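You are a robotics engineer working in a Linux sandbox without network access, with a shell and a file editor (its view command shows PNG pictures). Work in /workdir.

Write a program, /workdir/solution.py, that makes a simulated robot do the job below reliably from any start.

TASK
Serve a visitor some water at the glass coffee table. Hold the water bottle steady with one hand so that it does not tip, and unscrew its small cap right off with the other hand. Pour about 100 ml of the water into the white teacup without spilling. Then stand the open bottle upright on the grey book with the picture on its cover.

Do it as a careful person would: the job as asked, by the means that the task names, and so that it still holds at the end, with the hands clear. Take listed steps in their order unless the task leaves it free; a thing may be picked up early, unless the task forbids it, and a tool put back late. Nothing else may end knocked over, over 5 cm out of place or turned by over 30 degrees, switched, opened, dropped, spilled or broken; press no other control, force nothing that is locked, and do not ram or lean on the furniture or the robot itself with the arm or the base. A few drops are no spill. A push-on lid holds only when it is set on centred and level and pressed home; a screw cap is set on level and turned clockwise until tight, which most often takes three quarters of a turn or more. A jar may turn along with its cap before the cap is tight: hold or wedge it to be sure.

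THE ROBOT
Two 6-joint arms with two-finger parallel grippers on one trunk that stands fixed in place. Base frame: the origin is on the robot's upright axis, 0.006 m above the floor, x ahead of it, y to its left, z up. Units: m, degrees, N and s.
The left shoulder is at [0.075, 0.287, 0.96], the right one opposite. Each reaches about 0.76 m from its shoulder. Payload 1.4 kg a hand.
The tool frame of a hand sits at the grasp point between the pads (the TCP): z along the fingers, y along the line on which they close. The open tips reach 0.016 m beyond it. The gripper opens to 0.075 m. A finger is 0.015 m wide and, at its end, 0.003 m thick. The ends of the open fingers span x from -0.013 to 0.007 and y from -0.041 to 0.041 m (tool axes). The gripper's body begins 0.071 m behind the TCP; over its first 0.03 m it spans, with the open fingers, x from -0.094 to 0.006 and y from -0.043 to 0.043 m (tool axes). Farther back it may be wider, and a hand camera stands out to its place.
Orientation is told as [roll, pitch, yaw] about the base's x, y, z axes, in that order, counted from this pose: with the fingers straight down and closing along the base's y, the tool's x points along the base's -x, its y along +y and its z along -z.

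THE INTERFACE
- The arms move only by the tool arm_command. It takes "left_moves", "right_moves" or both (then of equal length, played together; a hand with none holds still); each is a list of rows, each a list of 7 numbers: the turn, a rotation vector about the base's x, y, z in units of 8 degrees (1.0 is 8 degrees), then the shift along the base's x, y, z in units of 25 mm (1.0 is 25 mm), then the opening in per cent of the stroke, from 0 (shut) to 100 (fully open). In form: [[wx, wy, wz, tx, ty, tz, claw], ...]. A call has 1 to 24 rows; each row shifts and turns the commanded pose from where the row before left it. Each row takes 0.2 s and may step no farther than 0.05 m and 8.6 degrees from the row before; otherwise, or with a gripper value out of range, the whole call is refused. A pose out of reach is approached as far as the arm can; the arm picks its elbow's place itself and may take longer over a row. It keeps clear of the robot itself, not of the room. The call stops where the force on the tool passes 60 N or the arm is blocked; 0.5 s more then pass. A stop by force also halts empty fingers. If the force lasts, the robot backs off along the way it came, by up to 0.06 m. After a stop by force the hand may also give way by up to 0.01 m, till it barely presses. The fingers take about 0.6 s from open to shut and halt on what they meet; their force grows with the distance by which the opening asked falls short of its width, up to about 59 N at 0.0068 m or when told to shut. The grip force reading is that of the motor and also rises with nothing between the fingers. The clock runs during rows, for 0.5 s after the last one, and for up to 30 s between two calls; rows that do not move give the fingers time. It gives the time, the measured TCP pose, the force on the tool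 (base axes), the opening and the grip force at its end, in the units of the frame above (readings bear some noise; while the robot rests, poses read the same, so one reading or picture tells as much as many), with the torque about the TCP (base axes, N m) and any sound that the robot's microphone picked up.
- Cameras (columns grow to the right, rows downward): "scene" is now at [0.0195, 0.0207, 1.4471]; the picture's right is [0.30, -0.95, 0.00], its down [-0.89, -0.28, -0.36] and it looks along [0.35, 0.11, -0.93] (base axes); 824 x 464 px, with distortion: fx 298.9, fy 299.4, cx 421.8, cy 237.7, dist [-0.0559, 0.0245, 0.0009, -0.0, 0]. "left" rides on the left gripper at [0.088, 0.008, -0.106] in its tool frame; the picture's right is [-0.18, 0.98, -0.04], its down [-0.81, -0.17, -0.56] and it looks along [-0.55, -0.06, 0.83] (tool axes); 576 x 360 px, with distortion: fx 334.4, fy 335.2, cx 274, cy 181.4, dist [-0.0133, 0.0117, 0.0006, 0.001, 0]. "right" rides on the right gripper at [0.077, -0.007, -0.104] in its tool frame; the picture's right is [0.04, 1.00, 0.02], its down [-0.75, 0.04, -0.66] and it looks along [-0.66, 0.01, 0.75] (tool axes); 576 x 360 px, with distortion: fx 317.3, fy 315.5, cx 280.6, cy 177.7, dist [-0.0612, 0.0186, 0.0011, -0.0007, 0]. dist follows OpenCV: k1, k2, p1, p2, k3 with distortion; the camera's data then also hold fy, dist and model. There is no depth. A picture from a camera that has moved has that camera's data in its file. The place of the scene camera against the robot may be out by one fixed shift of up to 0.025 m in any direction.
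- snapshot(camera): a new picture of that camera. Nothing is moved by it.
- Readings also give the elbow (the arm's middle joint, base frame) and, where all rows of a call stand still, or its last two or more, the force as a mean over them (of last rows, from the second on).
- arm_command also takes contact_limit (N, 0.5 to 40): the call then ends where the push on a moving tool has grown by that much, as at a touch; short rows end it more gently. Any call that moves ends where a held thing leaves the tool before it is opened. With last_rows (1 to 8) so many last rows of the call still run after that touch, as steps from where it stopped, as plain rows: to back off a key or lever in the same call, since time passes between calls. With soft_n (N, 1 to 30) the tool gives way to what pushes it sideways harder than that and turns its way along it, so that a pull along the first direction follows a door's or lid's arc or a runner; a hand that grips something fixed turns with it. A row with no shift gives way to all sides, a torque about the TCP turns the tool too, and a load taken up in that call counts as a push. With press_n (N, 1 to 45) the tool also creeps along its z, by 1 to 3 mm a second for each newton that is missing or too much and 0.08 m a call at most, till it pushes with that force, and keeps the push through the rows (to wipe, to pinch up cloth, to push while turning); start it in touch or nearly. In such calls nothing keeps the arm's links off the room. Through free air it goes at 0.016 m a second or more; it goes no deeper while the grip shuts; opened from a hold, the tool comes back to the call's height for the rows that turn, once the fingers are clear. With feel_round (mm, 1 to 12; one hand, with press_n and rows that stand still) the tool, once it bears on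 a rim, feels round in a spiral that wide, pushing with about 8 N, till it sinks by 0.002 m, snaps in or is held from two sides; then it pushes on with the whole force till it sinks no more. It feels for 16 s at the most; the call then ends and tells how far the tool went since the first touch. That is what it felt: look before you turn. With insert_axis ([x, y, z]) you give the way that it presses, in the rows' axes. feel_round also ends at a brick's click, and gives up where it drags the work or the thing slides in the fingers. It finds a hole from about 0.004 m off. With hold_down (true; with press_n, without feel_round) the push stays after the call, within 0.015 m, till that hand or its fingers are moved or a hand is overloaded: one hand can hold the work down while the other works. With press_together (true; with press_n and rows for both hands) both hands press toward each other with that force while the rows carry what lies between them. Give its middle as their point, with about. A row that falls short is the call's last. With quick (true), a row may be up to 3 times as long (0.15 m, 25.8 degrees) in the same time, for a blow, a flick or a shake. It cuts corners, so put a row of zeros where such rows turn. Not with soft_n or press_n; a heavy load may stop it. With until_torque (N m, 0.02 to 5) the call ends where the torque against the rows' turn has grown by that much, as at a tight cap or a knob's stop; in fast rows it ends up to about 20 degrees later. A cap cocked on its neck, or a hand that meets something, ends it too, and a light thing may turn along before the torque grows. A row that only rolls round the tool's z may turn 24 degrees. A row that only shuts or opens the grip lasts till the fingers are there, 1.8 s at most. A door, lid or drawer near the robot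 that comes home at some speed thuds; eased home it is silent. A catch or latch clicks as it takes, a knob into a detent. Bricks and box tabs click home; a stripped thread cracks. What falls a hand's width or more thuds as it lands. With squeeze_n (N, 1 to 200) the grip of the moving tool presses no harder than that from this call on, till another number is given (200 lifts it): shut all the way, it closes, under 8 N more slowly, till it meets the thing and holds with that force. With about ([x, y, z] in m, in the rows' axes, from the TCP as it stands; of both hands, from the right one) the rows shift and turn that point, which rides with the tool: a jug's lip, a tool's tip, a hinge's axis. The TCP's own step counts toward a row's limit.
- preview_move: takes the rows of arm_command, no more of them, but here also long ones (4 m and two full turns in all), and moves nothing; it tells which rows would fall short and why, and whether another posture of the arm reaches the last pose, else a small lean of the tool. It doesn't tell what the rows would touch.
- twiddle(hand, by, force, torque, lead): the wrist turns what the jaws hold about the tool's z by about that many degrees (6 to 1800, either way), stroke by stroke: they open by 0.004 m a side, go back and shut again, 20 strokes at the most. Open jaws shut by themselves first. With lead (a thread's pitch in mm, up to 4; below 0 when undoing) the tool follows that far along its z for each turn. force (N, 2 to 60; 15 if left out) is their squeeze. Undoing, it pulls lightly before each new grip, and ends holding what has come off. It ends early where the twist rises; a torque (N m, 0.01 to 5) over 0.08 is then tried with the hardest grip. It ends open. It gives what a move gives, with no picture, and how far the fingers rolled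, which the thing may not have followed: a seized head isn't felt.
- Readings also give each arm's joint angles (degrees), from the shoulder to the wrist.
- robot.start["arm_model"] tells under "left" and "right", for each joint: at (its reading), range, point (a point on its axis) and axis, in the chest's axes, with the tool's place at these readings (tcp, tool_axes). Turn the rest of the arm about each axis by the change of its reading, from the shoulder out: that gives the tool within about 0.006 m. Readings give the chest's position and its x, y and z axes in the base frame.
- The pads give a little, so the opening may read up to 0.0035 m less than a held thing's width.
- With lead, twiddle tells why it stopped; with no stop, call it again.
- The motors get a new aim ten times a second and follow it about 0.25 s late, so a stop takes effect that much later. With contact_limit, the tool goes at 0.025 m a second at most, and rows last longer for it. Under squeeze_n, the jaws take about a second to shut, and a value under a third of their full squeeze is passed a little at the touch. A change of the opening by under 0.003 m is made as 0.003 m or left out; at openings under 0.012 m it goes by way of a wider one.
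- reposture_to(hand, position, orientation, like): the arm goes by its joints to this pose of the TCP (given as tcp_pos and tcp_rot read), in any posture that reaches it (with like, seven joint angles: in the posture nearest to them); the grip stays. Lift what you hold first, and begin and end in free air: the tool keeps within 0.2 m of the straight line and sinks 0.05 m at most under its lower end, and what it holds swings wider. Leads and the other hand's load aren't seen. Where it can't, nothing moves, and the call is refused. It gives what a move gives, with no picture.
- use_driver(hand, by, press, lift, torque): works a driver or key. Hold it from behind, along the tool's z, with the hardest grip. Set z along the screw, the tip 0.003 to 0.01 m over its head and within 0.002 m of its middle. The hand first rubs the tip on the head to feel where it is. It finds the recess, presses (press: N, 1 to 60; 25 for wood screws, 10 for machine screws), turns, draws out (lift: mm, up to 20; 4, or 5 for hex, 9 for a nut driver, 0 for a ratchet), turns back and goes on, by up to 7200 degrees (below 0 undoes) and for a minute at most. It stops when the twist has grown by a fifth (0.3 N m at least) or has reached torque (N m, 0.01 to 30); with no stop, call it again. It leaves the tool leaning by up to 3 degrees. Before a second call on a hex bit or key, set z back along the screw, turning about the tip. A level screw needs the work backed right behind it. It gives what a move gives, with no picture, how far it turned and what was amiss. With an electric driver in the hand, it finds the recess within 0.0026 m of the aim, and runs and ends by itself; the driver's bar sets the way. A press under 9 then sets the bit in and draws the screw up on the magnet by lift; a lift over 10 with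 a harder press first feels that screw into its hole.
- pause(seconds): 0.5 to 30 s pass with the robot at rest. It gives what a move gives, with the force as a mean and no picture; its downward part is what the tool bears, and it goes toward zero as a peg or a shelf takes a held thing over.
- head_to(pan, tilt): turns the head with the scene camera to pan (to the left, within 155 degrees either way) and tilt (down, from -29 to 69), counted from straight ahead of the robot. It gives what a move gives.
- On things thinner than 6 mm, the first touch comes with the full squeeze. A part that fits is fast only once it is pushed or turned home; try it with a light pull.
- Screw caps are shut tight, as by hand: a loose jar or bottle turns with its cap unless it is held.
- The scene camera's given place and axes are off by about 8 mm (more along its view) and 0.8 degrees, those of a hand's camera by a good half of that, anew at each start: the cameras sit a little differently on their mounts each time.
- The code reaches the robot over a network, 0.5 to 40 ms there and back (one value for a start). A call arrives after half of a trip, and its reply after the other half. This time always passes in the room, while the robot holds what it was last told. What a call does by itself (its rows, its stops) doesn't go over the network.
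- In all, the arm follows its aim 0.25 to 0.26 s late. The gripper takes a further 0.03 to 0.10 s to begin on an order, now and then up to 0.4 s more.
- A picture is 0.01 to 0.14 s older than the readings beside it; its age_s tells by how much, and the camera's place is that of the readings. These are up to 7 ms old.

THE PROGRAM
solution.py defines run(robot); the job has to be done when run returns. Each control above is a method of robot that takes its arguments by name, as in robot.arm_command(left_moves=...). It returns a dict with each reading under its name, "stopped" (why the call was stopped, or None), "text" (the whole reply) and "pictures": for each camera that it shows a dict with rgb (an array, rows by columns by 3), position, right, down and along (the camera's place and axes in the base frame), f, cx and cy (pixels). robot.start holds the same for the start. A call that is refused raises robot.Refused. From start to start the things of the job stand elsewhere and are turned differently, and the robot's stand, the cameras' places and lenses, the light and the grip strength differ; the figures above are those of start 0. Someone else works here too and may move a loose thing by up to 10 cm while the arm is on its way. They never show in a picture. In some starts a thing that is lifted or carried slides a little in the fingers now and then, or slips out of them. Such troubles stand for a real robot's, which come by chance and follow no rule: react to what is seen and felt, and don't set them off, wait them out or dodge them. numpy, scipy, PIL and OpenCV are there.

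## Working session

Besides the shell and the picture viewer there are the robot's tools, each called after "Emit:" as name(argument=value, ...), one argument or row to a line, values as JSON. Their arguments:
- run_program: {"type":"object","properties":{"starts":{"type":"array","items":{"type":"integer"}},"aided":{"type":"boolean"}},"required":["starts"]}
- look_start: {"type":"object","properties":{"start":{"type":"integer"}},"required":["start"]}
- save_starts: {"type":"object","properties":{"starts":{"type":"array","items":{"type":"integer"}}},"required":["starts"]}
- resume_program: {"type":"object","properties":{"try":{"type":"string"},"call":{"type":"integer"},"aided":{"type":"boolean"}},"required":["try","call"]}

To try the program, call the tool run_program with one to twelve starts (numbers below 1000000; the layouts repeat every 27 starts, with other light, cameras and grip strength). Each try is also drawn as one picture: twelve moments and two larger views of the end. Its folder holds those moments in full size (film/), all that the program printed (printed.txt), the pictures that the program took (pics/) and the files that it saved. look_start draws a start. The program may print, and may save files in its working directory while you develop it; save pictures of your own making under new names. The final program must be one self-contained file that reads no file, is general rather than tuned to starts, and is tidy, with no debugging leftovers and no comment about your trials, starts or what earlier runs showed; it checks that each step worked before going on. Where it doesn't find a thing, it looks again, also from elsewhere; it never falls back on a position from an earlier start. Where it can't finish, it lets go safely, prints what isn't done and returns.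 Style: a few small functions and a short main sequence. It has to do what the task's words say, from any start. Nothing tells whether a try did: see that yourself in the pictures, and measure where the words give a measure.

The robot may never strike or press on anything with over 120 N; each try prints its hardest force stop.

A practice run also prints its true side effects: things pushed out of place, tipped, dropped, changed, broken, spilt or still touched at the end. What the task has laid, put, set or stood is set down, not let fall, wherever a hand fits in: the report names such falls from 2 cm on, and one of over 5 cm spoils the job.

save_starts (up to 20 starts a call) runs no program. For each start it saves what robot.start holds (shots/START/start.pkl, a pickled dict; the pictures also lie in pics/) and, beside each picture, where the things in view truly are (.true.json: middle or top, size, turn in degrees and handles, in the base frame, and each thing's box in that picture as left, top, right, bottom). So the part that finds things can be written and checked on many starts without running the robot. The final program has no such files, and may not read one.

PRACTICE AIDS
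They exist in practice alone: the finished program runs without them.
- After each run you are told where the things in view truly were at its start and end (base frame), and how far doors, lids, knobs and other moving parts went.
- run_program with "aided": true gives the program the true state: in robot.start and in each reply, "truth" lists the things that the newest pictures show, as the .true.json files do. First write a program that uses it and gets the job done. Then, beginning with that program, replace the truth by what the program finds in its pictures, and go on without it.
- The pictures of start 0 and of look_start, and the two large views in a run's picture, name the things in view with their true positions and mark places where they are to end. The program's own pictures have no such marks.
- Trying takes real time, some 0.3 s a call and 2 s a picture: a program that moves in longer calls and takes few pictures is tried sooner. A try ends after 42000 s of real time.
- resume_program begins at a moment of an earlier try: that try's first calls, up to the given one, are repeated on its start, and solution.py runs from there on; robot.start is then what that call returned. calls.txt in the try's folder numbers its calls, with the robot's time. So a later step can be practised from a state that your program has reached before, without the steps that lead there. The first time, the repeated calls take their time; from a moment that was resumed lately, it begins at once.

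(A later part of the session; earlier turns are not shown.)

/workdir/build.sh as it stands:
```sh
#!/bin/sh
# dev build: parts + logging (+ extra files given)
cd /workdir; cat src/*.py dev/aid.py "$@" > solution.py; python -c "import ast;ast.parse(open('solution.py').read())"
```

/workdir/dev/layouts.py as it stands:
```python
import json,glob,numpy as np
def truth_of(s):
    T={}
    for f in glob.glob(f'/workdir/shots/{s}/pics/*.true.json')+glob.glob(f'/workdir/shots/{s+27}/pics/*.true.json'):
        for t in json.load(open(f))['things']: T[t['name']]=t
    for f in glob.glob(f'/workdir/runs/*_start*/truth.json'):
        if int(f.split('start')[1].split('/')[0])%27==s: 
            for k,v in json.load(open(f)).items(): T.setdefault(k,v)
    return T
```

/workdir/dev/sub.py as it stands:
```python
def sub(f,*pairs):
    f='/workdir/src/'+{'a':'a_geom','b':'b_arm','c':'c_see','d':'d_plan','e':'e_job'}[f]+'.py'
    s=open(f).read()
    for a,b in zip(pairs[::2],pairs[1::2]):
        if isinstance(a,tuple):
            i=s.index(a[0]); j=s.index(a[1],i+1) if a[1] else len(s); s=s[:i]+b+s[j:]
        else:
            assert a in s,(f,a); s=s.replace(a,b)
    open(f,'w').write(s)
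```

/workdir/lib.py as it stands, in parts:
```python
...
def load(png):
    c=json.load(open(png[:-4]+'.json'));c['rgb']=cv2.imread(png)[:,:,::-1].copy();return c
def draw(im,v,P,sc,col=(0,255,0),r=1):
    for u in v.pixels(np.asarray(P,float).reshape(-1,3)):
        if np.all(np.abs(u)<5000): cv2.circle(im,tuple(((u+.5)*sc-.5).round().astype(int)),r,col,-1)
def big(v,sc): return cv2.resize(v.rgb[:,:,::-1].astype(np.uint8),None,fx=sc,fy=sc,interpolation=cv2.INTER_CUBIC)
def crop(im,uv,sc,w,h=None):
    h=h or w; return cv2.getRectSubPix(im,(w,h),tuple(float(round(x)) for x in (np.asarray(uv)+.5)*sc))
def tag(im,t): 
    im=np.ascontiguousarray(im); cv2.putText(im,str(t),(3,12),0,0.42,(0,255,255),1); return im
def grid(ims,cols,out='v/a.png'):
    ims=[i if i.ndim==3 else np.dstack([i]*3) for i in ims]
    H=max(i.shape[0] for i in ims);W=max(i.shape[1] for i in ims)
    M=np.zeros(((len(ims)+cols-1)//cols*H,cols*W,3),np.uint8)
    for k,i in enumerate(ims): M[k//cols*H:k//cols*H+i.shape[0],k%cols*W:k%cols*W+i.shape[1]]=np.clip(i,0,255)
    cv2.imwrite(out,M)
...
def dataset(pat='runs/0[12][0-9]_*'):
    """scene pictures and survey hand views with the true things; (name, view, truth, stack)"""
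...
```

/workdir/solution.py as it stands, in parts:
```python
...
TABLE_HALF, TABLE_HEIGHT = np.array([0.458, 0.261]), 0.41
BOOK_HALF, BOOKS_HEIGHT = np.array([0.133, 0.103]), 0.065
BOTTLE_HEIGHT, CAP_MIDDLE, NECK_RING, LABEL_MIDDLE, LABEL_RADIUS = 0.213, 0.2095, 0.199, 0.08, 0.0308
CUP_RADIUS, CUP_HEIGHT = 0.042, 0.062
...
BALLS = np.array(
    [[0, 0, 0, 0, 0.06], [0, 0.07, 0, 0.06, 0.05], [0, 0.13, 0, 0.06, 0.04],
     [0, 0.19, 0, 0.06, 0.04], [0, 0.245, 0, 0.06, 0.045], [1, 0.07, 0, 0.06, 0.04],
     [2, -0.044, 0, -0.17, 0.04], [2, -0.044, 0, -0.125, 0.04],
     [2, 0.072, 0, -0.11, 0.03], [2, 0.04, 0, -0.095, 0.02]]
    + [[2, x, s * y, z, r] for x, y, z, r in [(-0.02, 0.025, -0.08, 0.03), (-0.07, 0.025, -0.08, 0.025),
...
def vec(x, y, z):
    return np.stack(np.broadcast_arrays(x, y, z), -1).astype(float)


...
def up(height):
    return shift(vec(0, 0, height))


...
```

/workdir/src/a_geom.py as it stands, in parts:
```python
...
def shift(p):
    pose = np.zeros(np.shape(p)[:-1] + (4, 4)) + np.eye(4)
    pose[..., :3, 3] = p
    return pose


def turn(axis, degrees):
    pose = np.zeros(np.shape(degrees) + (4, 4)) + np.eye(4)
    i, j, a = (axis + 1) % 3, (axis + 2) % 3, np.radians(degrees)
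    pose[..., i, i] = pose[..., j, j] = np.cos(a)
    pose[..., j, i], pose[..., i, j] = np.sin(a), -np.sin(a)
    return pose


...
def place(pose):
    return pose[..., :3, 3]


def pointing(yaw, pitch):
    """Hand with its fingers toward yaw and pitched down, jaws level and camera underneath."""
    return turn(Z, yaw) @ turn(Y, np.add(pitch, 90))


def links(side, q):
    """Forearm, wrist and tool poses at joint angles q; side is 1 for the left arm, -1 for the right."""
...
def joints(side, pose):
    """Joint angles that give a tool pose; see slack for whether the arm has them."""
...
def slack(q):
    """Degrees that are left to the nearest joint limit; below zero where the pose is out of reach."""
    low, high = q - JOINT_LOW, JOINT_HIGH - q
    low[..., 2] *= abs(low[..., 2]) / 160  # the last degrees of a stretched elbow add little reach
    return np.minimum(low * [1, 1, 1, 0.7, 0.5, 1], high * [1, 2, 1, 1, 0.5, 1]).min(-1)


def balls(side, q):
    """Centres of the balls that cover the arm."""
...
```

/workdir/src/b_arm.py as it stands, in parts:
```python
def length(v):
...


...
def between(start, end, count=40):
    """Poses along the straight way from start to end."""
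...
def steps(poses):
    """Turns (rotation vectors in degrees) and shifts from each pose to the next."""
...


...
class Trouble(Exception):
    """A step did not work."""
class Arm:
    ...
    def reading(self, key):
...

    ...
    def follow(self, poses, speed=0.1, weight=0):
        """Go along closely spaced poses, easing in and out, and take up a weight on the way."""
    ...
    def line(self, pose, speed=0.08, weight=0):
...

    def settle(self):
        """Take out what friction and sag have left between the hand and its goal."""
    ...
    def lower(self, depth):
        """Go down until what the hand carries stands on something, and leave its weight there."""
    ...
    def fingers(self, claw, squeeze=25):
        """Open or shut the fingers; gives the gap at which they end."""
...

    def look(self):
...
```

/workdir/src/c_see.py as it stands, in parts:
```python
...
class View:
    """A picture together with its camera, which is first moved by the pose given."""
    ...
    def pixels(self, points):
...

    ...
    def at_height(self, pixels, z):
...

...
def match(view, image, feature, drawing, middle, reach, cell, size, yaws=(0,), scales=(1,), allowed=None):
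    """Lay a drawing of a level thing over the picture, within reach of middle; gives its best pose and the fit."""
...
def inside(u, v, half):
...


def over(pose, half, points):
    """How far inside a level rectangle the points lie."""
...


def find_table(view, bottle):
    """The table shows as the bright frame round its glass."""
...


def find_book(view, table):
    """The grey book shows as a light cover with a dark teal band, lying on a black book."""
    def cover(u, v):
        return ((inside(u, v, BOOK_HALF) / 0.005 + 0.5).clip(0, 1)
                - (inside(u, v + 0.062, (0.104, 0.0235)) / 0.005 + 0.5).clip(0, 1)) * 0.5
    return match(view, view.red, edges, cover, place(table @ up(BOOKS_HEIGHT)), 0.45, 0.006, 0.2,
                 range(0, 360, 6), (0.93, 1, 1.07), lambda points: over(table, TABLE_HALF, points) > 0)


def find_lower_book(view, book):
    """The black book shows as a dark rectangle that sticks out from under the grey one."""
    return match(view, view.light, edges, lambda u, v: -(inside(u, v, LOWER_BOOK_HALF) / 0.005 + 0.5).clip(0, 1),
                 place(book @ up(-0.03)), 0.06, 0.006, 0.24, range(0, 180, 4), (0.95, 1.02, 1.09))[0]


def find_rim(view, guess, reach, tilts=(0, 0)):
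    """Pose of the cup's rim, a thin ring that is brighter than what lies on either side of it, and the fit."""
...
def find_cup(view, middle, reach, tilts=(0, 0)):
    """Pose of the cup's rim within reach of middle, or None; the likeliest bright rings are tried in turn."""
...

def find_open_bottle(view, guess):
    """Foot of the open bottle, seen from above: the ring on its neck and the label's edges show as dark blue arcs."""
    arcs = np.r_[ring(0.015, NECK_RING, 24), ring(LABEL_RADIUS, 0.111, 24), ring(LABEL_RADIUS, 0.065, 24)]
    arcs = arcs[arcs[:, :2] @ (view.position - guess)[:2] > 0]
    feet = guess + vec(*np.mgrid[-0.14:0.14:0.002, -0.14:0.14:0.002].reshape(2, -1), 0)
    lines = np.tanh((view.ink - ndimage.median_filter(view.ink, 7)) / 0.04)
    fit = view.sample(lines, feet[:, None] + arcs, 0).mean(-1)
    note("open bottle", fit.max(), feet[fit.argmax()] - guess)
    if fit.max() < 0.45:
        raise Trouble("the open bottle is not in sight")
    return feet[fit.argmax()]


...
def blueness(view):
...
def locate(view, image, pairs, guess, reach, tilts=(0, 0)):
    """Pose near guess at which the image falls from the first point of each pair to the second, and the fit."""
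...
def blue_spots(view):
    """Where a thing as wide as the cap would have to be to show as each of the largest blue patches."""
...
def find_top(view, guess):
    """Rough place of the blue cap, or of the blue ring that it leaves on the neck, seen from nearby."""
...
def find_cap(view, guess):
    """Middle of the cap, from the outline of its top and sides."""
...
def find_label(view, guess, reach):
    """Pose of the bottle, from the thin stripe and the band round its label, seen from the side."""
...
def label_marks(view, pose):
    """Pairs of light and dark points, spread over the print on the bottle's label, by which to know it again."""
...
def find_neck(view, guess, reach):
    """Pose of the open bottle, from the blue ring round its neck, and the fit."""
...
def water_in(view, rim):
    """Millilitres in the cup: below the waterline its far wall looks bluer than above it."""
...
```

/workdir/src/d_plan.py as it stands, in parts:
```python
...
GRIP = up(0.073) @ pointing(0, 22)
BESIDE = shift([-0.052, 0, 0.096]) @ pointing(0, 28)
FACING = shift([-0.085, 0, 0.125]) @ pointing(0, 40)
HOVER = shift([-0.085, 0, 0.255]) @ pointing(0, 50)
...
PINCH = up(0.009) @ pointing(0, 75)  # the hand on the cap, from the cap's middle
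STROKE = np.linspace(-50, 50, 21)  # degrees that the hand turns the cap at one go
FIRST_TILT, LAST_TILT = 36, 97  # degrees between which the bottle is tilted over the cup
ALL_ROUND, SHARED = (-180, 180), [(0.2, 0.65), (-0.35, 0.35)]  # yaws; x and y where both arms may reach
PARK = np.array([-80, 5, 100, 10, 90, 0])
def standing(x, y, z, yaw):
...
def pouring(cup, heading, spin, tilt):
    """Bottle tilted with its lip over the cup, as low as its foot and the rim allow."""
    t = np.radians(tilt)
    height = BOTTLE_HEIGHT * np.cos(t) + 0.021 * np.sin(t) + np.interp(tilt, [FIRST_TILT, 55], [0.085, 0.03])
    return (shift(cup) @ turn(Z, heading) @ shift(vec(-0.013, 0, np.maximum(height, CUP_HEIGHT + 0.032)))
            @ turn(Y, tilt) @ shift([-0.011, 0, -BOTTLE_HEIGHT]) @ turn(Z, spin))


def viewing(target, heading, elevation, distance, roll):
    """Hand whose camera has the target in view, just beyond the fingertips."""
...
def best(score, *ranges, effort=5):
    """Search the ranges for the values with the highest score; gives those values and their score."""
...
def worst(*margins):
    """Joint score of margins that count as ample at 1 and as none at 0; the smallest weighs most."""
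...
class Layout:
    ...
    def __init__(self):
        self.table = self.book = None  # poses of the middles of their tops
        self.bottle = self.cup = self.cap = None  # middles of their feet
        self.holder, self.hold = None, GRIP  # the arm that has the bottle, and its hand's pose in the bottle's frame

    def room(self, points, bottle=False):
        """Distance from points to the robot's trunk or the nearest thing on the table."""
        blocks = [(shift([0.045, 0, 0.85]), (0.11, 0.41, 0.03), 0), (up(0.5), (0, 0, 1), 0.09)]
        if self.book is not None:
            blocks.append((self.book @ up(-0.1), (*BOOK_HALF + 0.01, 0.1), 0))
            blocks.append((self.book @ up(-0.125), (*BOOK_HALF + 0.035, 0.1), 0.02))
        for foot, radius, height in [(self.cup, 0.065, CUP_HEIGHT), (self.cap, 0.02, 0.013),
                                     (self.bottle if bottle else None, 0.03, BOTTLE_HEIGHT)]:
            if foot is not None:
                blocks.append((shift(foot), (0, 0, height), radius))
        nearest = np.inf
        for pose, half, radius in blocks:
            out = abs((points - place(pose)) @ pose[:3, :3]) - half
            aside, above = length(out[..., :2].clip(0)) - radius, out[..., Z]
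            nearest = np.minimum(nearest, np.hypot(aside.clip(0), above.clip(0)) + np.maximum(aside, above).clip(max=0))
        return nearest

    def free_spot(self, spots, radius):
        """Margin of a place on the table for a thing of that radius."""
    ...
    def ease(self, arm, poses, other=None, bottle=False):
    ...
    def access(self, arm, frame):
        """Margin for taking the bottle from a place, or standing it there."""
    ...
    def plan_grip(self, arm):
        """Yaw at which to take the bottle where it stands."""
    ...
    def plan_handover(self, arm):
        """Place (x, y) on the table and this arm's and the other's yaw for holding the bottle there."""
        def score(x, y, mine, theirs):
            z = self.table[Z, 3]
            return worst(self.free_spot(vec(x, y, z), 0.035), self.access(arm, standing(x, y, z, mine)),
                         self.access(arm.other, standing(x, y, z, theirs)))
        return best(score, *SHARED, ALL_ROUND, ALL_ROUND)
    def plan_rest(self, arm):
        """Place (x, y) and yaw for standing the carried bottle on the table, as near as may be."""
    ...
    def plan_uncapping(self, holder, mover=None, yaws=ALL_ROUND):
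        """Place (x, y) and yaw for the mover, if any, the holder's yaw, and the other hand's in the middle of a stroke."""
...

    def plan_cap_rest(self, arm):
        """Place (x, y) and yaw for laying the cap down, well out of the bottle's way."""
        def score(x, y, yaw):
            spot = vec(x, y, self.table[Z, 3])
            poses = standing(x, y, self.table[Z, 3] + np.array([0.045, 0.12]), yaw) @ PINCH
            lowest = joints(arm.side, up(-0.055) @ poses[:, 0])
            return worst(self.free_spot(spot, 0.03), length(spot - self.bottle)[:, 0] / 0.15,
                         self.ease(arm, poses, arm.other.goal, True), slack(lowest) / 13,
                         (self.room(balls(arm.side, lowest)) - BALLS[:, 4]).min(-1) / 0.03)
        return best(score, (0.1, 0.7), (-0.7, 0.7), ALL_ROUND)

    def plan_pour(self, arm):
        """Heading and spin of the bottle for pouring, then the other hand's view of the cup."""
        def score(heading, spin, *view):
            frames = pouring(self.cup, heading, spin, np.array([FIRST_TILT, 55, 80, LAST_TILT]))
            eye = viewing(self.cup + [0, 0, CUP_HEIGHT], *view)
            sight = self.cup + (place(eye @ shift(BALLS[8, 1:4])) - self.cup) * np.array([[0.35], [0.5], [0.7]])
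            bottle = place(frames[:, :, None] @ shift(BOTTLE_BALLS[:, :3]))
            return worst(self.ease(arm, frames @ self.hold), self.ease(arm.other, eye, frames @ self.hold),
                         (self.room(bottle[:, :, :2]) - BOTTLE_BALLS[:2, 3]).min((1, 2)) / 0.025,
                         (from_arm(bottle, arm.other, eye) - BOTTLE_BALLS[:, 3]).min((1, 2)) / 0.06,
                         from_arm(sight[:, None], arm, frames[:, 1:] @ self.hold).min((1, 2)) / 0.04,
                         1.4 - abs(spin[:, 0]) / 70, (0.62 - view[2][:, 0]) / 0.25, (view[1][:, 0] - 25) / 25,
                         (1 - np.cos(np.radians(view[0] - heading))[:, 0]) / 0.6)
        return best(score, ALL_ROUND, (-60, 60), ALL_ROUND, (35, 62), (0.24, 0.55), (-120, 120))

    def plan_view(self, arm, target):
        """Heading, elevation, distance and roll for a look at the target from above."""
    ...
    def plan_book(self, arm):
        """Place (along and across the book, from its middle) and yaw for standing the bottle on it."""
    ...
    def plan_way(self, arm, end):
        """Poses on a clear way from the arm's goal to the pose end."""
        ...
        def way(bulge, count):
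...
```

```bash
cd /workdir && cat > src/e_job.py <<'EOF'


# ---------------------------------------------------------------- handling the bottle

BOTTLE_CLAW = 73  # per cent; fingers that shut no farther than this cannot buckle the thin bottle
CAP_CLAW = 70
SERVING = 100  # ml


def yaw_of(pose):
    """Yaw of a hand whose jaws are level."""
    return np.degrees(np.arctan2(-pose[X, Y], pose[Y, Y]))


def feasible(plan, what):
    note("plan", what, plan[1], plan[0])
    if plan[1] < -0.25:
        raise Trouble(f"there is no way to {what}")
    return plan[0]


class Handling(Layout):
    """Looking round, and taking, carrying and standing the bottle."""

    def __init__(self, robot):
        super().__init__()
        self.robot = robot
        self.arms = left, right = Arm(robot, "left", 1), Arm(robot, "right", -1)
        left.other, right.other = right, left
        self.scene_error = np.zeros(3)
        self.beside = None  # the arm whose fingers are round the bottle's body
        self.marks = None  # the print on the label, as the holder's camera first saw it
        self.poured = 0

    def scene(self):
        return View(self.robot.snapshot(camera="scene")["pictures"]["scene"], shift(self.scene_error))

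    def notice(self, view):
        """Take over the places of the books and the cup where the picture shows them clearly."""
        book, scale, fit = find_book(view, self.table)
        note("book", fit, place(book))
        if fit > 0.62:
            self.book = up(BOOKS_HEIGHT * (scale - 1)) @ book
            self.lower_book = np.linalg.inv(self.book) @ find_lower_book(view, self.book)
        rim = find_cup(view, place(self.table @ up(CUP_HEIGHT)), 0.53)
        if rim is not None and over(self.table, TABLE_HALF, place(rim)) > -0.04:
            self.cup = view.at_height(view.pixels(place(rim)), self.table[Z, 3] + CUP_HEIGHT) - [0, 0, CUP_HEIGHT]

    def survey(self):
        """Find the things with the scene camera, and with the hands' cameras those that are hidden from it."""
        self.park_both()
        self.robot.head_to(pan=-10, tilt=68)
        view = self.scene()
        if self.cap is None:
            self.bottle = find_shut_bottle(view, TABLE_HEIGHT if self.table is None else self.table[Z, 3])
        else:
            self.bottle = find_open_bottle(view, vec(*self.bottle[:2], self.table[Z, 3]))
        if self.table is None:
            self.table = find_table(view, self.bottle)[0]
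        self.notice(view)
        spots = place(self.table @ shift([[u, v, 0] for u in (-0.33, 0, 0.33) for v in (-0.12, 0.12)]))
        for spot in spots[np.argsort(spots[:, X])]:
            if self.book is None or self.cup is None:
                self.look_over(self.arms[int(spot[Y] < 0)], spot)
        if self.book is None or self.cup is None:
            raise Trouble("the cup or the book is not in sight")

    def look_over(self, arm, spot):
        angles, score = self.plan_view(arm, spot)
        if score > 0:
            self.travel(arm, viewing(spot, *angles))
            self.notice(arm.look())
            self.park(arm)

    def travel(self, arm, pose):
        if abs(pose - arm.goal).max() > 1e-6:
            arm.follow(self.plan_way(arm, pose), 0.1 if arm is self.holder else 0.17)

    def park(self, arm):
        if arm is not self.holder:
            arm.claw = 100
            self.travel(arm, links(arm.side, PARK)[2])

    def park_both(self):
        for arm in self.arms:
            self.park(arm)

    def sight(self, arm, yaw, reach):
        """Correct the standing bottle's place by the hand's camera; gives the lean that it seems to have there."""
        frame = find_label(arm.look(), standing(*self.bottle, yaw), reach)
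        self.bottle = place(up(-LABEL_MIDDLE) @ frame @ up(LABEL_MIDDLE))
        return Rotation.from_matrix((turn(Z, -yaw) @ frame)[:3, :3]).as_rotvec(degrees=True)

    def approach(self, arm, yaw):
        """Bring the open fingers round the standing bottle, steering by the hand's camera."""
        self.park(arm.other)
        self.travel(arm, standing(*self.bottle, yaw) @ HOVER)
        top = [0, 0, 0.205 if self.cap is None else NECK_RING]
        self.bottle = find_top(arm.look(), self.bottle + top) - top
        self.notice(self.scene())
        if self.access(arm, standing(*self.bottle[:2], self.table[Z, 3], yaw)) < -0.35:
            raise Trouble("something is in the way")
        arm.line(standing(*self.bottle, yaw) @ FACING)
        self.beside, leans = arm, [np.zeros(3)]
        for pose, reach in [(BESIDE, 0.03), (between(BESIDE, GRIP)[12], 0.012), (GRIP, 0.012)]:
            leans.append(self.sight(arm, yaw, reach))
            roll, pitch, _ = np.mean(leans, 0)
            lean = up(LABEL_MIDDLE) @ turn(X, roll) @ turn(Y, pitch) @ up(-LABEL_MIDDLE)
            arm.line(standing(*self.bottle, yaw) @ lean @ pose)
            arm.settle()

    def take(self, arm, yaw):
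        self.approach(arm, yaw)
        if not 0.055 < arm.fingers(BOTTLE_CLAW) < 0.066 or arm.reading("grasp_force") < 5:
            raise Trouble("the hand has missed the bottle")
        across = arm.pose[:3, Y]
        self.bottle -= across * (across @ (self.bottle + place(GRIP - arm.pose)))
        self.holder, self.hold = arm, np.linalg.inv(standing(*self.bottle, yaw)) @ arm.pose
        self.marks = label_marks(arm.look(), standing(*self.bottle, yaw))
        note("held", self.bottle, place(self.hold), arm.reading("finger_gap"), arm.reading("grasp_force"))
        self.align_scene()

    def align_scene(self):
        """Shift what the scene camera has seen so that it agrees with the hand that has just taken the bottle."""
        error = vec(0, 0, self.bottle[Z] - self.table[Z, 3])
        if self.cap is None:
            view = self.scene()
            seen = [view.at_height(view.pixels(spot), self.table[Z, 3] + CAP_MIDDLE) for spot in blue_spots(view)]
            errors = self.bottle + [0, 0, CAP_MIDDLE] - np.reshape(seen, (-1, 3))
            error = next((one for one in errors if length(one) < 0.045), error)
        note("scene error", error)
        self.scene_error += error
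        self.table, self.book, self.cup = shift(error) @ self.table, shift(error) @ self.book, self.cup + error

    def check_hold(self):
        """Look whether the bottle has slid or swung in the hand, and allow for it."""
        arm = self.holder
        view, before = arm.look(), arm.pose @ np.linalg.inv(self.hold)
        frame, fit = max(locate(view, view.red, self.marks, before, 0.003, (2, 4)),
                         locate(view, view.red, self.marks, before, (0.012, 0.003, 0.03), (2, 25)), key=lambda one: one[1])
        turned, slid = map(length, steps(np.array([before, frame]) @ self.hold))
        note("hold", round(fit, 2), turned.round(1), (slid * 1000).round(1))
        if fit > 0.3 and (turned > 4 or slid > 0.004):
            self.hold = np.linalg.inv(frame) @ arm.pose
            note("slipped", place(self.hold), np.degrees(np.arcsin(-self.hold[Z, Z])))
        if fit < 0.3 or length(place(self.hold - GRIP)) > 0.02:
            raise Trouble("the bottle has slipped in the hand")

    def lift(self):
        if not self.holder.load:
            self.holder.line(self.holder.goal, weight=4.2 - 0.01 * self.poured)
            self.holder.line(up(0.04) @ self.holder.goal, 0.04)
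        if self.beside:
            self.check_hold()

    def set_down(self, frame):
        arm = self.holder
        self.travel(arm, up(0.05) @ frame @ self.hold)
        for _ in range(3):
            self.check_hold()
            arm.line(up(0.025) @ frame @ self.hold)
            arm.settle()
            arm.lower(0.07)
            self.check_hold()
            stands = arm.pose @ np.linalg.inv(self.hold)
            self.bottle = place(stands)
            note("set down", self.bottle, self.bottle - place(frame), np.degrees(np.arccos(stands[Z, Z])))
            if stands[Z, Z] > np.cos(np.radians(7)):
                return self.let_go()
            self.lift()
        raise Trouble("the bottle does not come to stand upright")

    def let_go(self):
        arm, yaw = self.beside, yaw_of(self.beside.goal)
        self.holder, self.hold, self.beside = None, GRIP, None
        arm.fingers(100)
        for pose in (BESIDE, FACING):
            arm.line(standing(*self.bottle, yaw) @ pose, 0.05)
        try:
            self.sight(arm, yaw, 0.03)
        finally:
            arm.line(standing(*self.bottle, yaw) @ HOVER)

    def pass_to(self, arm):
        """Get the bottle into this hand; if need be, the other one first stands it within its reach."""
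        if self.holder is arm:
            return
        if not self.holder and self.plan_grip(arm)[1] < min(0.4, self.plan_grip(arm.other)[1] - 0.2):
            self.take(arm.other, *feasible(self.plan_grip(arm.other), "take the bottle"))
        if self.holder:
            self.lift()
            x, y, yaw, _ = feasible(self.plan_handover(arm.other), "pass the bottle from hand to hand")
            self.set_down(standing(x, y, self.table[Z, 3], yaw))
            self.bottle += arm.other.offset
        self.take(arm, *feasible(self.plan_grip(arm), "take the bottle"))

    def reach_for_cap(self, arm, cap, pinch):
        """Bring the half open hand to just above the cap; gives the cap's place as its camera finds it."""
        self.travel(arm, shift(cap + [0, 0, 0.045]) @ pinch @ shift([0.015, 0, -0.015]))
        cap = find_top(arm.look(), cap)
        arm.claw = CAP_CLAW
        arm.line(shift(cap + [0, 0, 0.028]) @ pinch)
        return find_cap(arm.look(), cap)

    def pinch_cap(self, arm, cap, pinch, squeeze=30):
        """Steer the fingers round the cap and shut them; gives the cap's place."""
        for _ in range(4):
            arm.line(shift(cap) @ pinch, 0.05)
            arm.settle()
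            cap = find_cap(arm.look(), cap)
            if length(place(shift(cap) @ pinch - arm.pose)) < 0.004:
                break
        arm.line(shift(cap) @ pinch, 0.05)
        if not 0.026 < arm.fingers(0, squeeze) < 0.035:
            raise Trouble("the fingers have missed the cap")
        return cap

    def leave_cap(self, arm):
        if arm is self.holder:
            self.holder, self.hold = None, GRIP
        arm.fingers(CAP_CLAW)
        arm.line(up(0.06) @ arm.goal)
        self.park(arm)

    def carry_by_cap(self, spot):
        """Move the shut bottle when no hand can get at its side."""
        arm = max(self.arms, key=lambda one: self.plan_carrying(one, spot)[1])
        pitch, yaw, last_yaw = feasible(self.plan_carrying(arm, spot), "reach the bottle")
        self.park(arm.other)
        cap = self.reach_for_cap(arm, self.bottle + [0, 0, CAP_MIDDLE], pointing(yaw, pitch))
        cap = self.pinch_cap(arm, cap, pointing(yaw, pitch))
        self.holder, self.hold = arm, up(cap[Z] - self.table[Z, 3]) @ pointing(0, pitch)
        self.lift()
        self.travel(arm, up(0.035) @ standing(*spot, last_yaw) @ self.hold)
        arm.lower(0.09)
        self.bottle = place(arm.pose @ np.linalg.inv(self.hold))
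        self.leave_cap(arm)

    def put_down(self):
        """Stand the bottle on the nearest free spot, however it now hangs in the hand."""
        arm = self.holder
        if arm.load and arm.reading("grasp_force") > 5 and arm.reading("finger_gap") > 0.02:
            x, y, yaw = self.plan_rest(arm)[0]
            above = standing(x, y, self.table[Z, 3] + 0.07, yaw) @ self.hold
            if length(place(above - arm.goal)[:2]) > 0.02:
                arm.line(up(0.03) @ arm.goal)
                self.travel(arm, above)
            arm.lower(0.15)
        self.bottle[:2], arm.goal, arm.load = place(arm.pose)[:2], arm.pose, 0
        if not self.beside:
            self.leave_cap(arm)


# ---------------------------------------------------------------- the job

class Job(Handling):
    cap_in_hand, setbacks = False, 0

    def merit(self, arm):
        """How well an arm is placed for holding the bottle while it is opened, and for all that follows."""
        (x, y, _, yaw, _), uncapping = self.plan_uncapping(arm, arm)
        cap_rest = self.plan_cap_rest(arm.other, standing(x, y, self.table[Z, 3], yaw) @ GRIP)[1]
        return (min(self.plan_pour(arm)[1], uncapping + 0.3, cap_rest + 0.3, 0.8)
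                + 0.2 * (self.plan_book(arm)[1] > 0.5))

    def fetch(self, holder):
        """Stand the bottle where one hand can hold it and the other one reaches its cap."""
        easy = 0.4 + 0.1 * self.setbacks
        mover = max(holder, holder.other, key=lambda arm: min(self.plan_grip(arm)[1], easy))
        (yaw,), score = self.plan_grip(mover)
        if score < easy:
            x, y, *_ = feasible(self.plan_uncapping(holder, holder), "reach the bottle with both hands")
            return self.carry_by_cap(vec(x, y, self.table[Z, 3]))
        self.take(mover, yaw)
        self.lift()
        x, y, yaw, *_ = feasible(self.plan_uncapping(holder, mover), "reach the bottle with both hands")
        self.set_down(standing(x, y, self.table[Z, 3], yaw))

    def cap_is_free(self, arm):
        """Pull lightly: a free cap comes along and leaves the holding hand behind."""
        start, apart = arm.goal, (arm.pose - self.holder.pose)[Z, 3]
        for pull, least in [(0.016, 0.003), (0.03, 0.012)]:
            arm.line(up(pull) @ start)
            note("pull", (arm.pose - self.holder.pose)[Z, 3] - apart, self.holder.reading("finger_gap"))
            if (arm.pose - self.holder.pose)[Z, 3] - apart < least:
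                arm.line(start)
                return False
        return arm.reading("finger_gap") > 0.02

    def unscrew(self):
        holder, arm = self.holder, self.holder.other
        yaws = feasible(self.plan_uncapping(holder, None, [yaw_of(holder.goal)] * 2), "reach the cap")[4] + STROKE
        pinches, top = turn(Z, yaws) @ PINCH, self.bottle + [0, 0, CAP_MIDDLE]
        cap = self.reach_for_cap(arm, top + holder.offset, pinches[0])
        holder.offset, arm.offset = cap - top, top - cap
        for stroke in range(12):
            cap = self.pinch_cap(arm, cap, pinches[0], 30 if stroke < 5 else 50)
            arm.follow(shift(cap) @ pinches, 0.15)
            note("stroke", arm.reading("finger_gap"), arm.reading("torque"), place(arm.pose - arm.goal))
            self.cap_in_hand = self.cap_is_free(arm)
            if self.cap_in_hand:
                return arm.line(up(0.03) @ arm.goal)
            arm.fingers(CAP_CLAW)
            arm.follow(shift(cap) @ pinches[::-1], 0.17)
        raise Trouble("the cap does not come off")

    def lay_cap_down(self):
        arm = self.holder.other
        x, y, yaw, lean = feasible(self.plan_cap_rest(arm, self.holder.goal), "lay the cap down")
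        pose = standing(x, y, self.table[Z, 3] + self.holder.offset[Z] + 0.0065, yaw) @ turn(Y, lean) @ PINCH
        self.travel(arm, up(0.08) @ pose)
        arm.line(up(0.028) @ pose)
        arm.lower(0.08)
        note("cap down", place(arm.pose - pose))
        self.cap, self.cap_in_hand = vec(x, y, self.table[Z, 3]), False
        self.leave_cap(arm)

    def open_bottle(self):
        if self.cap is not None:
            return
        self.survey()
        holder = max(self.arms, key=self.merit)
        if self.plan_uncapping(holder)[1] < min(0.6 + 0.1 * self.setbacks, self.plan_uncapping(holder, holder)[1] - 0.1):
            self.fetch(holder)
        self.take(holder, feasible(self.plan_uncapping(holder), "reach the bottle with both hands")[3])
        self.unscrew()
        self.lay_cap_down()

    def bring_to_cup(self):
        """Hold the bottle ready over the cup, with the other hand watching; gives heading, spin and the rim it sees."""
        arm, watcher = self.holder, self.holder.other
        for _ in range(3):
            heading, spin, *angles = feasible(self.plan_pour(arm), "pour into the cup")
            top = self.cup + [0, 0, CUP_HEIGHT]
            self.lift()
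            self.travel(arm, pouring(self.cup, heading, spin, FIRST_TILT) @ self.hold)
            self.check_hold()
            self.travel(watcher, viewing(top, *angles))
            rim = find_cup(watcher.look(), top, 0.16, (9, 9))
            if rim is None:
                break
            moved = (place(rim) - top - arm.offset / 2) * [1, 1, 0]
            note("cup moved", moved)
            if length(moved) < 0.04:
                return heading, spin, find_rim(watcher.look(), rim, 0.004, (2, 2))[0]
            self.cup += moved
            self.park(watcher)
        raise Trouble("the cup is not where it was")

    def take_aim(self, view, rim, reach):
        """Correct the cup's place by where the watching hand sees the bottle's neck over the rim; gives the miss."""
        frame = rim @ shift(-self.cup - [0, 0, CUP_HEIGHT]) @ self.holder.pose @ np.linalg.inv(self.hold)
        found, fit = find_neck(view, frame, reach)
        meant, seen = place(np.array([frame, found]) @ up(NECK_RING))
        miss = view.at_height(view.pixels(seen), meant[Z]) - meant
        rim_fit = find_rim(view, rim, 0.003)[1]
        note("aim", round(fit, 2), round(rim_fit, 2), (miss * 1000).round())
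        if fit < 0.3 or rim_fit < 0.45:
            raise Trouble("the bottle's neck is not over the cup")
        self.cup -= 0.6 * miss
        return length(miss)

    def fill_cup(self, tip, rim, tilt):
        """Tilt the bottle on bit by bit, keeping the stream thin, until the cup will hold enough; gives the last tilt."""
        tip(tilt)
        for _ in range(150):
            view = self.holder.other.look()
            flow = max(0, water_in(view, rim) - self.poured)
            self.poured += flow
            note("tilt", tilt, self.poured)
            if self.poured + 0.7 * min(flow, 20) > SERVING - 2:
                return tilt
            if self.take_aim(view, rim, 0.05 if tilt < 62 else 0.02) < 0.012:
                tilt += 1 if self.poured < 8 else 0.4 if flow < 4 else -0.5 if flow > 14 else 0
            if tilt > LAST_TILT:
                break
            tip(tilt)
        raise Trouble("no more water comes")

    def pour(self):
        def tip(degrees, speed=0.06):
            self.holder.line(pouring(self.cup, heading, spin, degrees) @ self.hold, speed)

        if self.poured > SERVING - 8:
            return
        if not self.holder:
            self.survey()
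            self.pass_to(max(self.arms, key=lambda arm: self.plan_pour(arm)[1] + 0.3 * (self.plan_book(arm)[1] > 0.5)))
        self.notice(self.scene())
        heading, spin, rim = self.bring_to_cup()
        tilt, watcher = DRY_TILT, self.holder.other
        try:
            for _ in range(4):
                tilt = self.fill_cup(tip, rim, tilt) - 2
                tip(DRY_TILT, 0.1)
                self.robot.pause(seconds=3)
                self.poured = water_in(watcher.look(), rim)
                note("calm", self.poured)
                if self.poured > SERVING - 8:
                    break
            else:
                raise Trouble("the cup does not fill")
        finally:
            tip(DRY_TILT, 0.1)
            tip(FIRST_TILT, 0.1)
        self.park(watcher)

    def stand_on_book(self):
        if not self.holder:
            self.survey()
        arm = max(self.arms, key=lambda one: min(self.plan_book(one)[1], 0.55) + 0.01 * (one is self.holder))
        self.pass_to(arm)
        self.lift()
        self.notice(self.scene())
        along, across, yaw = feasible(self.plan_book(arm), "reach the book")
        frame = standing(*place(self.book @ shift([along, across, 0])), yaw)
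        self.travel(arm, up(0.05) @ frame @ self.hold)
        view = self.scene()
        note("book still", match(view, view.red, edges, cover, place(self.book), 0.012, 0.006, 0.2, [yaw_of(self.book)], (0.93, 1, 1.07))[2])
        self.set_down(frame)
        self.park(arm)

    def check_end(self):
        view = self.scene()
        self.notice(view)
        if over(self.book, BOOK_HALF, find_open_bottle(view, self.bottle)) < 0.025:
            raise Trouble("the bottle does not stand well on the book")

    def free_other_hand(self):
        for arm in self.arms:
            if arm is not self.holder and self.cap_in_hand:
                self.lay_cap_down()
            elif arm is not self.holder and arm.claw < 100 and arm is not self.beside:
                self.leave_cap(arm)
            elif arm is not self.beside:
                self.park(arm)

    def clear_away(self):
        """Put down what the hands hold, and take both arms out of the way."""
        self.setbacks += 1
        actions = [self.free_other_hand] + [self.put_down] * bool(self.holder) + [self.let_go] * bool(self.beside)
        for action in actions + [self.park_both]:
            try:
                action()
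            except (Trouble, self.robot.Refused) as trouble:
                print("Trouble while clearing away:", trouble)


def run(robot):
    job = Job(robot)
    to_do = {"opening the bottle": job.open_bottle, "pouring the water": job.pour,
             "standing the bottle on the book": job.stand_on_book, "checking that it stands there": job.check_end}
    while to_do and job.setbacks < 8:
        name, step = next(iter(to_do.items()))
        try:
            step()
            del to_do[name]
        except (Trouble, robot.Refused) as trouble:
            print(f"Trouble while {name}: {trouble}")
            note("TROUBLE", name, str(trouble))
            job.clear_away()
    print(f"The cup holds about {job.poured:.0f} ml.", "Not done: " + ", ".join(to_do) if to_do else "All done.")
EOF
cat > /tmp/ed.py <<'EOF'
exec(open('dev/sub.py').read())
sub('c',('def find_book','def find_lower_book'),'''def cover(u, v):
    """The grey book shows as a light cover with a dark teal band, lying on a black book."""
    return ((inside(u, v, BOOK_HALF) / 0.005 + 0.5).clip(0, 1)
            - (inside(u, v + 0.062, (0.104, 0.0235)) / 0.005 + 0.5).clip(0, 1)) * 0.5


def find_book(view, table):
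    return match(view, view.red, edges, cover, place(table @ up(BOOKS_HEIGHT)), 0.45, 0.006, 0.2,
                 range(0, 360, 6), (0.93, 1, 1.07), lambda points: over(table, TABLE_HALF, points) > 0)


''','''def find_open_bottle''','''def find_shut_bottle(view, height):
    """Foot of the shut bottle on a table of that height; its cap is the bluest thing there is."""
    blue = ndimage.gaussian_filter(blueness(view), 2.5)
    return view.at_height(np.argwhere(blue == blue.max())[0, ::-1], height + CAP_MIDDLE) - [0, 0, CAP_MIDDLE]


def find_open_bottle''')
sub('d','FIRST_TILT, LAST_TILT = 36, 97  # degrees between which the bottle is tilted over the cup','FIRST_TILT, DRY_TILT, LAST_TILT = 36, 58, 97  # degrees: as the bottle comes to the cup, before it can run, and at most',
'vec(-0.013, 0,','vec(-0.01, 0,',
'''        self.table = self.book = None  # poses of the middles of their tops
''','''        self.table = self.book = None  # poses of the middles of their tops
        self.lower_book = None  # in the grey book's frame
''',
'(self.book @ up(-0.125), (*BOOK_HALF + 0.035, 0.1), 0.02)','(self.book @ self.lower_book @ up(-0.095), (*LOWER_BOOK_HALF + 0.01, 0.1), 0)',
('    def plan_cap_rest','    def plan_pour'),'''    def plan_carrying(self, arm, spot):
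        """The hand's pitch, and its yaws at the start and the end, for carrying the bottle to the spot by its cap."""
        def score(pitch, yaw, last_yaw):
            ends = [shift(foot) @ up(CAP_MIDDLE + np.array([-0.02, 0.06])) @ pointing(angle, pitch)
                    for foot, angle in [(self.bottle, yaw), (spot, last_yaw)]]
            return worst(*(self.ease(arm, poses) for poses in ends), pitch[:, 0] / 55, 2 - abs(yaw - last_yaw)[:, 0] / 90)
        return best(score, (35, 80), ALL_ROUND, ALL_ROUND)

    def plan_cap_rest(self, arm, other):
        """Place (x, y), yaw and lean for laying the cap down, well away from the other hand at its pose."""
        def score(x, y, yaw, lean):
            spot = vec(x, y, self.table[Z, 3])
            poses = standing(x, y, self.table[Z, 3] + np.array([0.045, 0.12]), yaw) @ turn(Y, lean) @ PINCH
            lowest = joints(arm.side, up(-0.055) @ poses[:, 0])
            return worst(self.free_spot(spot, 0.03), length(spot - place(other))[:, 0] / 0.17, 1.6 + lean[:, 0] / 20,
                         self.ease(arm, poses, other, bool(self.holder)), slack(lowest) / 9,
                         (self.room(balls(arm.side, lowest)) - BALLS[:, 4]).min(-1) / 0.03)
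        return best(score, (0.1, 0.7), (-0.7, 0.7), ALL_ROUND, (-15, 0))

''',
'self.access(arm.other, standing(x, y, z, theirs)))','self.access(arm.other, shift(arm.offset * [1, 1, 0]) @ standing(x, y, z, theirs)))')
EOF
python /tmp/ed.py; ./build.sh; cat > t13.py <<'EOF'
exec(open('lib.py').read())
def note(*a): pass
D=pickle.load(open('dev/layouts.pkl','rb')); ims=[]; seen=set()
for p,v,T,st in dataset():
    s=int(p.split('start')[1].split('/')[0]); w=D[s%27]
    if s in seen or 'survey' not in st: continue
    b,sc,f=find_book(v,w['table'])
    if f<0.62: continue
    seen.add(s); l=find_lower_book(v,b); k=length(place(b)-v.position)*1.2; im=big(v,k); t=np.linspace(-1,1,15)
    draw(im,v,place(l@shift(np.r_[vec(t,1,0),vec(t,-1,0),vec(1,t,0),vec(-1,t,0)]*[*LOWER_BOOK_HALF+0.01,0])),k)
    ims.append(tag(crop(im,v.pixels(place(b)),k,170),s)); D[s%27]['lower_book']=np.linalg.inv(w['book'])@shift(place(w['book']-b))@l
for s in range(27):
    if 'lower_book' not in D[s]:
        t=truth_of(s).get('black photo book'); print(s,t is not None)
        D[s]['lower_book']=np.linalg.inv(D[s]['book'])@standing(*t['centre'][:2],D[s]['book'][2,3]-0.03,t['yaw']) if t else up(-0.03)
pickle.dump(D,open('dev/layouts.pkl','wb'))
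grid(ims,7)
EOF
python t13.py
```

```text
11 True
18 True
19 True
20 True
26 True
```

View /workdir/v/a.png

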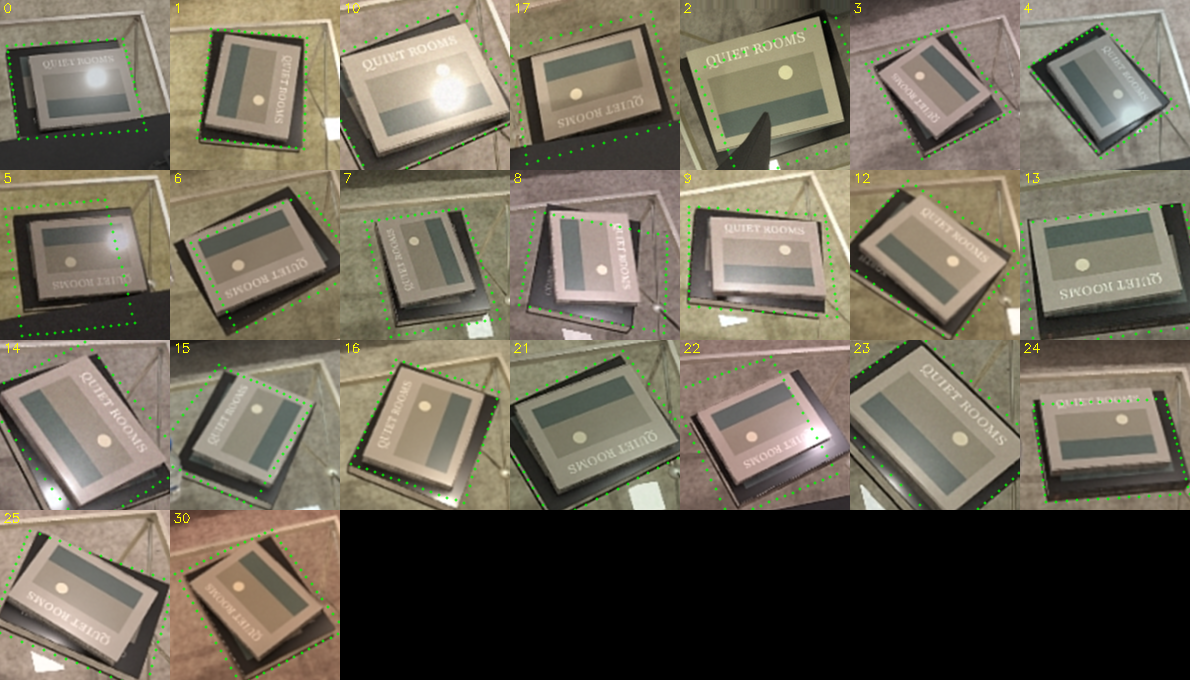

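Emit:
run_program(
  starts=[2,5,9,21,0,17],
  aided=true,
)

```text
start 2: the program ran to its end; ended at 134 s after 24 calls; force stops 0; side effects: none; picture: runs/025_start2/film.png
truly, at the start (base frame, m): water bottle middle [0.286, -0.32, 0.512], turned -156.0 degrees; teacup middle [0.353, 0.0, 0.437], turned 111.0 degrees; lid middle [0.286, -0.32, 0.616], turned -156.0 degrees; grey design book cover middle [0.06, -0.54, 0.473], turned to -0.0 degrees (shut 0.0, open 175.0); glass coffee table middle [0.194, -0.408, 0.204], turned -136.0 degrees
truly, at the end (base frame, m): water bottle middle [0.286, -0.32, 0.512], turned -156.0 degrees; teacup middle [0.353, 0.0, 0.437], turned 111.0 degrees
truly, parts that move: grey design book cover turns from 0 (shut) to 175 (open) degrees: -0 at the start, -0 to -0 on the way, -0 at the end; black photo book cover turns from 0 (shut) to 175 (open) degrees: -0 at the start, -0 to -0 on the way, -0 at the end
Trouble while opening the bottle: the right arm cannot reach that far
Trouble while opening the bottle: the right arm cannot reach that far
Trouble while opening the bottle: the right arm cannot reach that far
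Trouble while opening the bottle: the right arm cannot reach that far
Trouble while opening the bottle: the right arm cannot reach that far
Trouble while opening the bottle: the right arm cannot reach that far
Trouble while opening the bottle: the right arm cannot reach that far
Trouble while opening the bottle: the right arm cannot reach that far
The cup holds about 0 ml. Not done: opening the bottle, pouring the water, standing the bottle on the book, checking that it stands there

start 5: the program ran to its end; ended at 366 s after 251 calls; force stops 0; side effects: none; picture: runs/025_start5/film.png
truly, at the start (base frame, m): water bottle middle [0.456, -0.027, 0.516], turned 121.0 degrees; teacup middle [0.385, 0.266, 0.44], turned -25.0 degrees; grey design book middle [0.37, -0.315, 0.46], turned 84.0 degrees; lid middle [0.456, -0.027, 0.619], turned 121.0 degrees; grey design book cover middle [0.368, -0.315, 0.47], turned to -0.0 degrees (shut 0.0, open 175.0); black photo book cover middle [0.377, -0.306, 0.447], turned to -0.0 degrees (shut 0.0, open 175.0); black photo book middle [0.379, -0.306, 0.429], turned 85.0 degrees; glass coffee table middle [0.38, -0.132, 0.208], turned -96.0 degrees
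truly, at the end (base frame, m): water bottle middle [0.411, -0.312, 0.578], turned 47.0 degrees; teacup middle [0.385, 0.266, 0.44], turned -25.0 degrees; grey design book middle [0.37, -0.315, 0.46], turned 84.0 degrees
truly, parts that move: grey design book cover turns from 0 (shut) to 175 (open) degrees: -0 at the start, -0 to -0 on the way, -0 at the end; black photo book cover turns from 0 (shut) to 175 (open) degrees: -0 at the start, -0 to -0 on the way, -0 at the end
Trouble while checking that it stands there: the open bottle is not in sight
Trouble while checking that it stands there: the open bottle is not in sight
Trouble while checking that it stands there: the open bottle is not in sight
Trouble while checking that it stands there: the open bottle is not in sight
Trouble while checking that it stands there: the open bottle is not in sight
Trouble while checking that it stands there: the open bottle is not in sight
Trouble while checking that it stands there: the open bottle is not in sight
Trouble while checking that it stands there: the open bottle is not in sight
The cup holds about 100 ml. Not done: checking that it stands there

start 9: the program ran to its end; ended at 494 s after 330 calls; force stops 0; side effects: none; picture: runs/025_start9/film.png
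truly, at the start (base frame, m): water bottle middle [0.331, -0.068, 0.513], turned -72.0 degrees; teacup middle [0.403, 0.06, 0.438], turned 172.0 degrees; grey design book middle [0.547, -0.454, 0.457], turned -102.0 degrees; lid middle [0.331, -0.068, 0.617], turned -72.0 degrees; grey design book cover middle [0.549, -0.454, 0.467], turned to -0.0 degrees (shut 0.0, open 175.0); black photo book cover middle [0.554, -0.441, 0.444], turned to -0.0 degrees (shut 0.0, open 175.0); black photo book middle [0.556, -0.442, 0.426], turned 74.0 degrees; glass coffee table middle [0.533, -0.245, 0.205], turned -87.0 degrees
truly, at the end (base frame, m): water bottle middle [0.545, -0.466, 0.575], turned 3.0 degrees; teacup middle [0.403, 0.06, 0.438], turned 172.0 degrees; grey design book middle [0.547, -0.454, 0.457], turned -102.0 degrees
truly, parts that move: grey design book cover turns from 0 (shut) to 175 (open) degrees: -0 at the start, -0 to -0 on the way, -0 at the end; black photo book cover turns from 0 (shut) to 175 (open) degrees: -0 at the start, -0 to -0 on the way, -0 at the end
Trouble while opening the bottle: the bottle has slipped in the hand
Trouble while opening the bottle: there is no way to reach the cap
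The cup holds about 99 ml. All done.

start 21: the program ran to its end; ended at 537 s after 343 calls; force stops 0; side effects: none; picture: runs/025_start21/film.png
truly, at the start (base frame, m): water bottle middle [0.598, 0.086, 0.513], turned -162.0 degrees; teacup middle [0.462, 0.198, 0.438], turned -105.0 degrees; grey design book middle [0.598, -0.298, 0.459], turned 104.0 degrees; lid middle [0.598, 0.086, 0.617], turned -162.0 degrees
truly, at the end (base frame, m): water bottle middle [0.6, -0.301, 0.577], turned 71.0 degrees; teacup middle [0.462, 0.198, 0.438], turned -105.0 degrees; grey design book middle [0.598, -0.298, 0.459], turned 104.0 degrees
truly, parts that move: grey design book cover turns from 0 (shut) to 175 (open) degrees: -0 at the start, -0 to -0 on the way, -0 at the end; black photo book cover turns from 0 (shut) to 175 (open) degrees: -0 at the start, -0 to -0 on the way, -0 at the end
Trouble while pouring the water: the bottle has slipped in the hand
Trouble while standing the bottle on the book: the bottle has slipped in the hand
The cup holds about 94 ml. All done.

start 0: the program ran to its end; ended at 604 s after 339 calls; force stops 0; side effects: spilled 22 ml or g; something was spilt; picture: runs/025_start0/film.png
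truly, at the start (base frame, m): water bottle middle [0.359, -0.099, 0.513], turned 45.0 degrees; teacup middle [0.275, 0.244, 0.438], turned -9.0 degrees; grey design book middle [0.361, -0.368, 0.459], turned -94.0 degrees; lid middle [0.359, -0.099, 0.617], turned 45.0 degrees; grey design book cover middle [0.362, -0.368, 0.469], turned to -0.0 degrees (shut 0.0, open 175.0); black photo book cover middle [0.374, -0.344, 0.445], turned to -0.0 degrees (shut 0.0, open 175.0); black photo book middle [0.376, -0.344, 0.427], turned 86.0 degrees; glass coffee table middle [0.372, -0.178, 0.205], turned -94.0 degrees
truly, at the end (base frame, m): water bottle middle [0.401, -0.395, 0.577], turned -31.0 degrees; teacup middle [0.275, 0.244, 0.438], turned -9.0 degrees; grey design book middle [0.361, -0.368, 0.459], turned -94.0 degrees
truly, parts that move: grey design book cover turns from 0 (shut) to 175 (open) degrees: -0 at the start, -0 to -0 on the way, -0 at the end; black photo book cover turns from 0 (shut) to 175 (open) degrees: -0 at the start, -0 to -0 on the way, -0 at the end
Trouble while pouring the water: the bottle's neck is not over the cup
The cup holds about 98 ml. All done.

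start 17: the program ran to its end; ended at 297 s after 175 calls; force stops 0; side effects: water bottle tipped; spilled 264 ml or g; teacup was pushed out of place; something was spilt; picture: runs/025_start17/film.png
truly, at the start (base frame, m): water bottle middle [0.492, -0.127, 0.522], turned -42.0 degrees; teacup middle [0.561, -0.246, 0.447], turned 170.0 degrees; grey design book middle [0.364, 0.173, 0.466], turned 96.0 degrees; lid middle [0.492, -0.127, 0.626], turned -42.0 degrees; grey design book cover middle [0.362, 0.173, 0.476], turned to -0.0 degrees (shut 0.0, open 175.0); black photo book cover middle [0.357, 0.182, 0.453], turned to -0.0 degrees (shut 0.0, open 175.0); black photo book middle [0.355, 0.182, 0.435], turned -83.0 degrees; glass coffee table middle [0.397, 0.003, 0.214], turned 96.0 degrees
truly, at the end (base frame, m): water bottle middle [0.572, -0.261, 0.448], turned 12.0 degrees; teacup middle [0.624, 0.032, 0.447], turned -145.0 degrees; grey design book middle [0.364, 0.173, 0.466], turned 96.0 degrees
truly, parts that move: grey design book cover turns from 0 (shut) to 175 (open) degrees: -0 at the start, -0 to -0 on the way, -0 at the end; black photo book cover turns from 0 (shut) to 175 (open) degrees: -0 at the start, -0 to -0 on the way, -0 at the end
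Trouble while pouring the water: the bottle's neck is not over the cup
Trouble while clearing away: the bottle does not stand where it should
Trouble while pouring the water: the open bottle is not in sight
Trouble while pouring the water: the open bottle is not in sight
Trouble while pouring the water: the open bottle is not in sight
Trouble while pouring the water: the open bottle is not in sight
Trouble while pouring the water: the open bottle is not in sight
Trouble while pouring the water: the open bottle is not in sight
Trouble while pouring the water: the open bottle is not in sight
The cup holds about 0 ml. Not done: pouring the water, standing the bottle on the book, checking that it stands there
```

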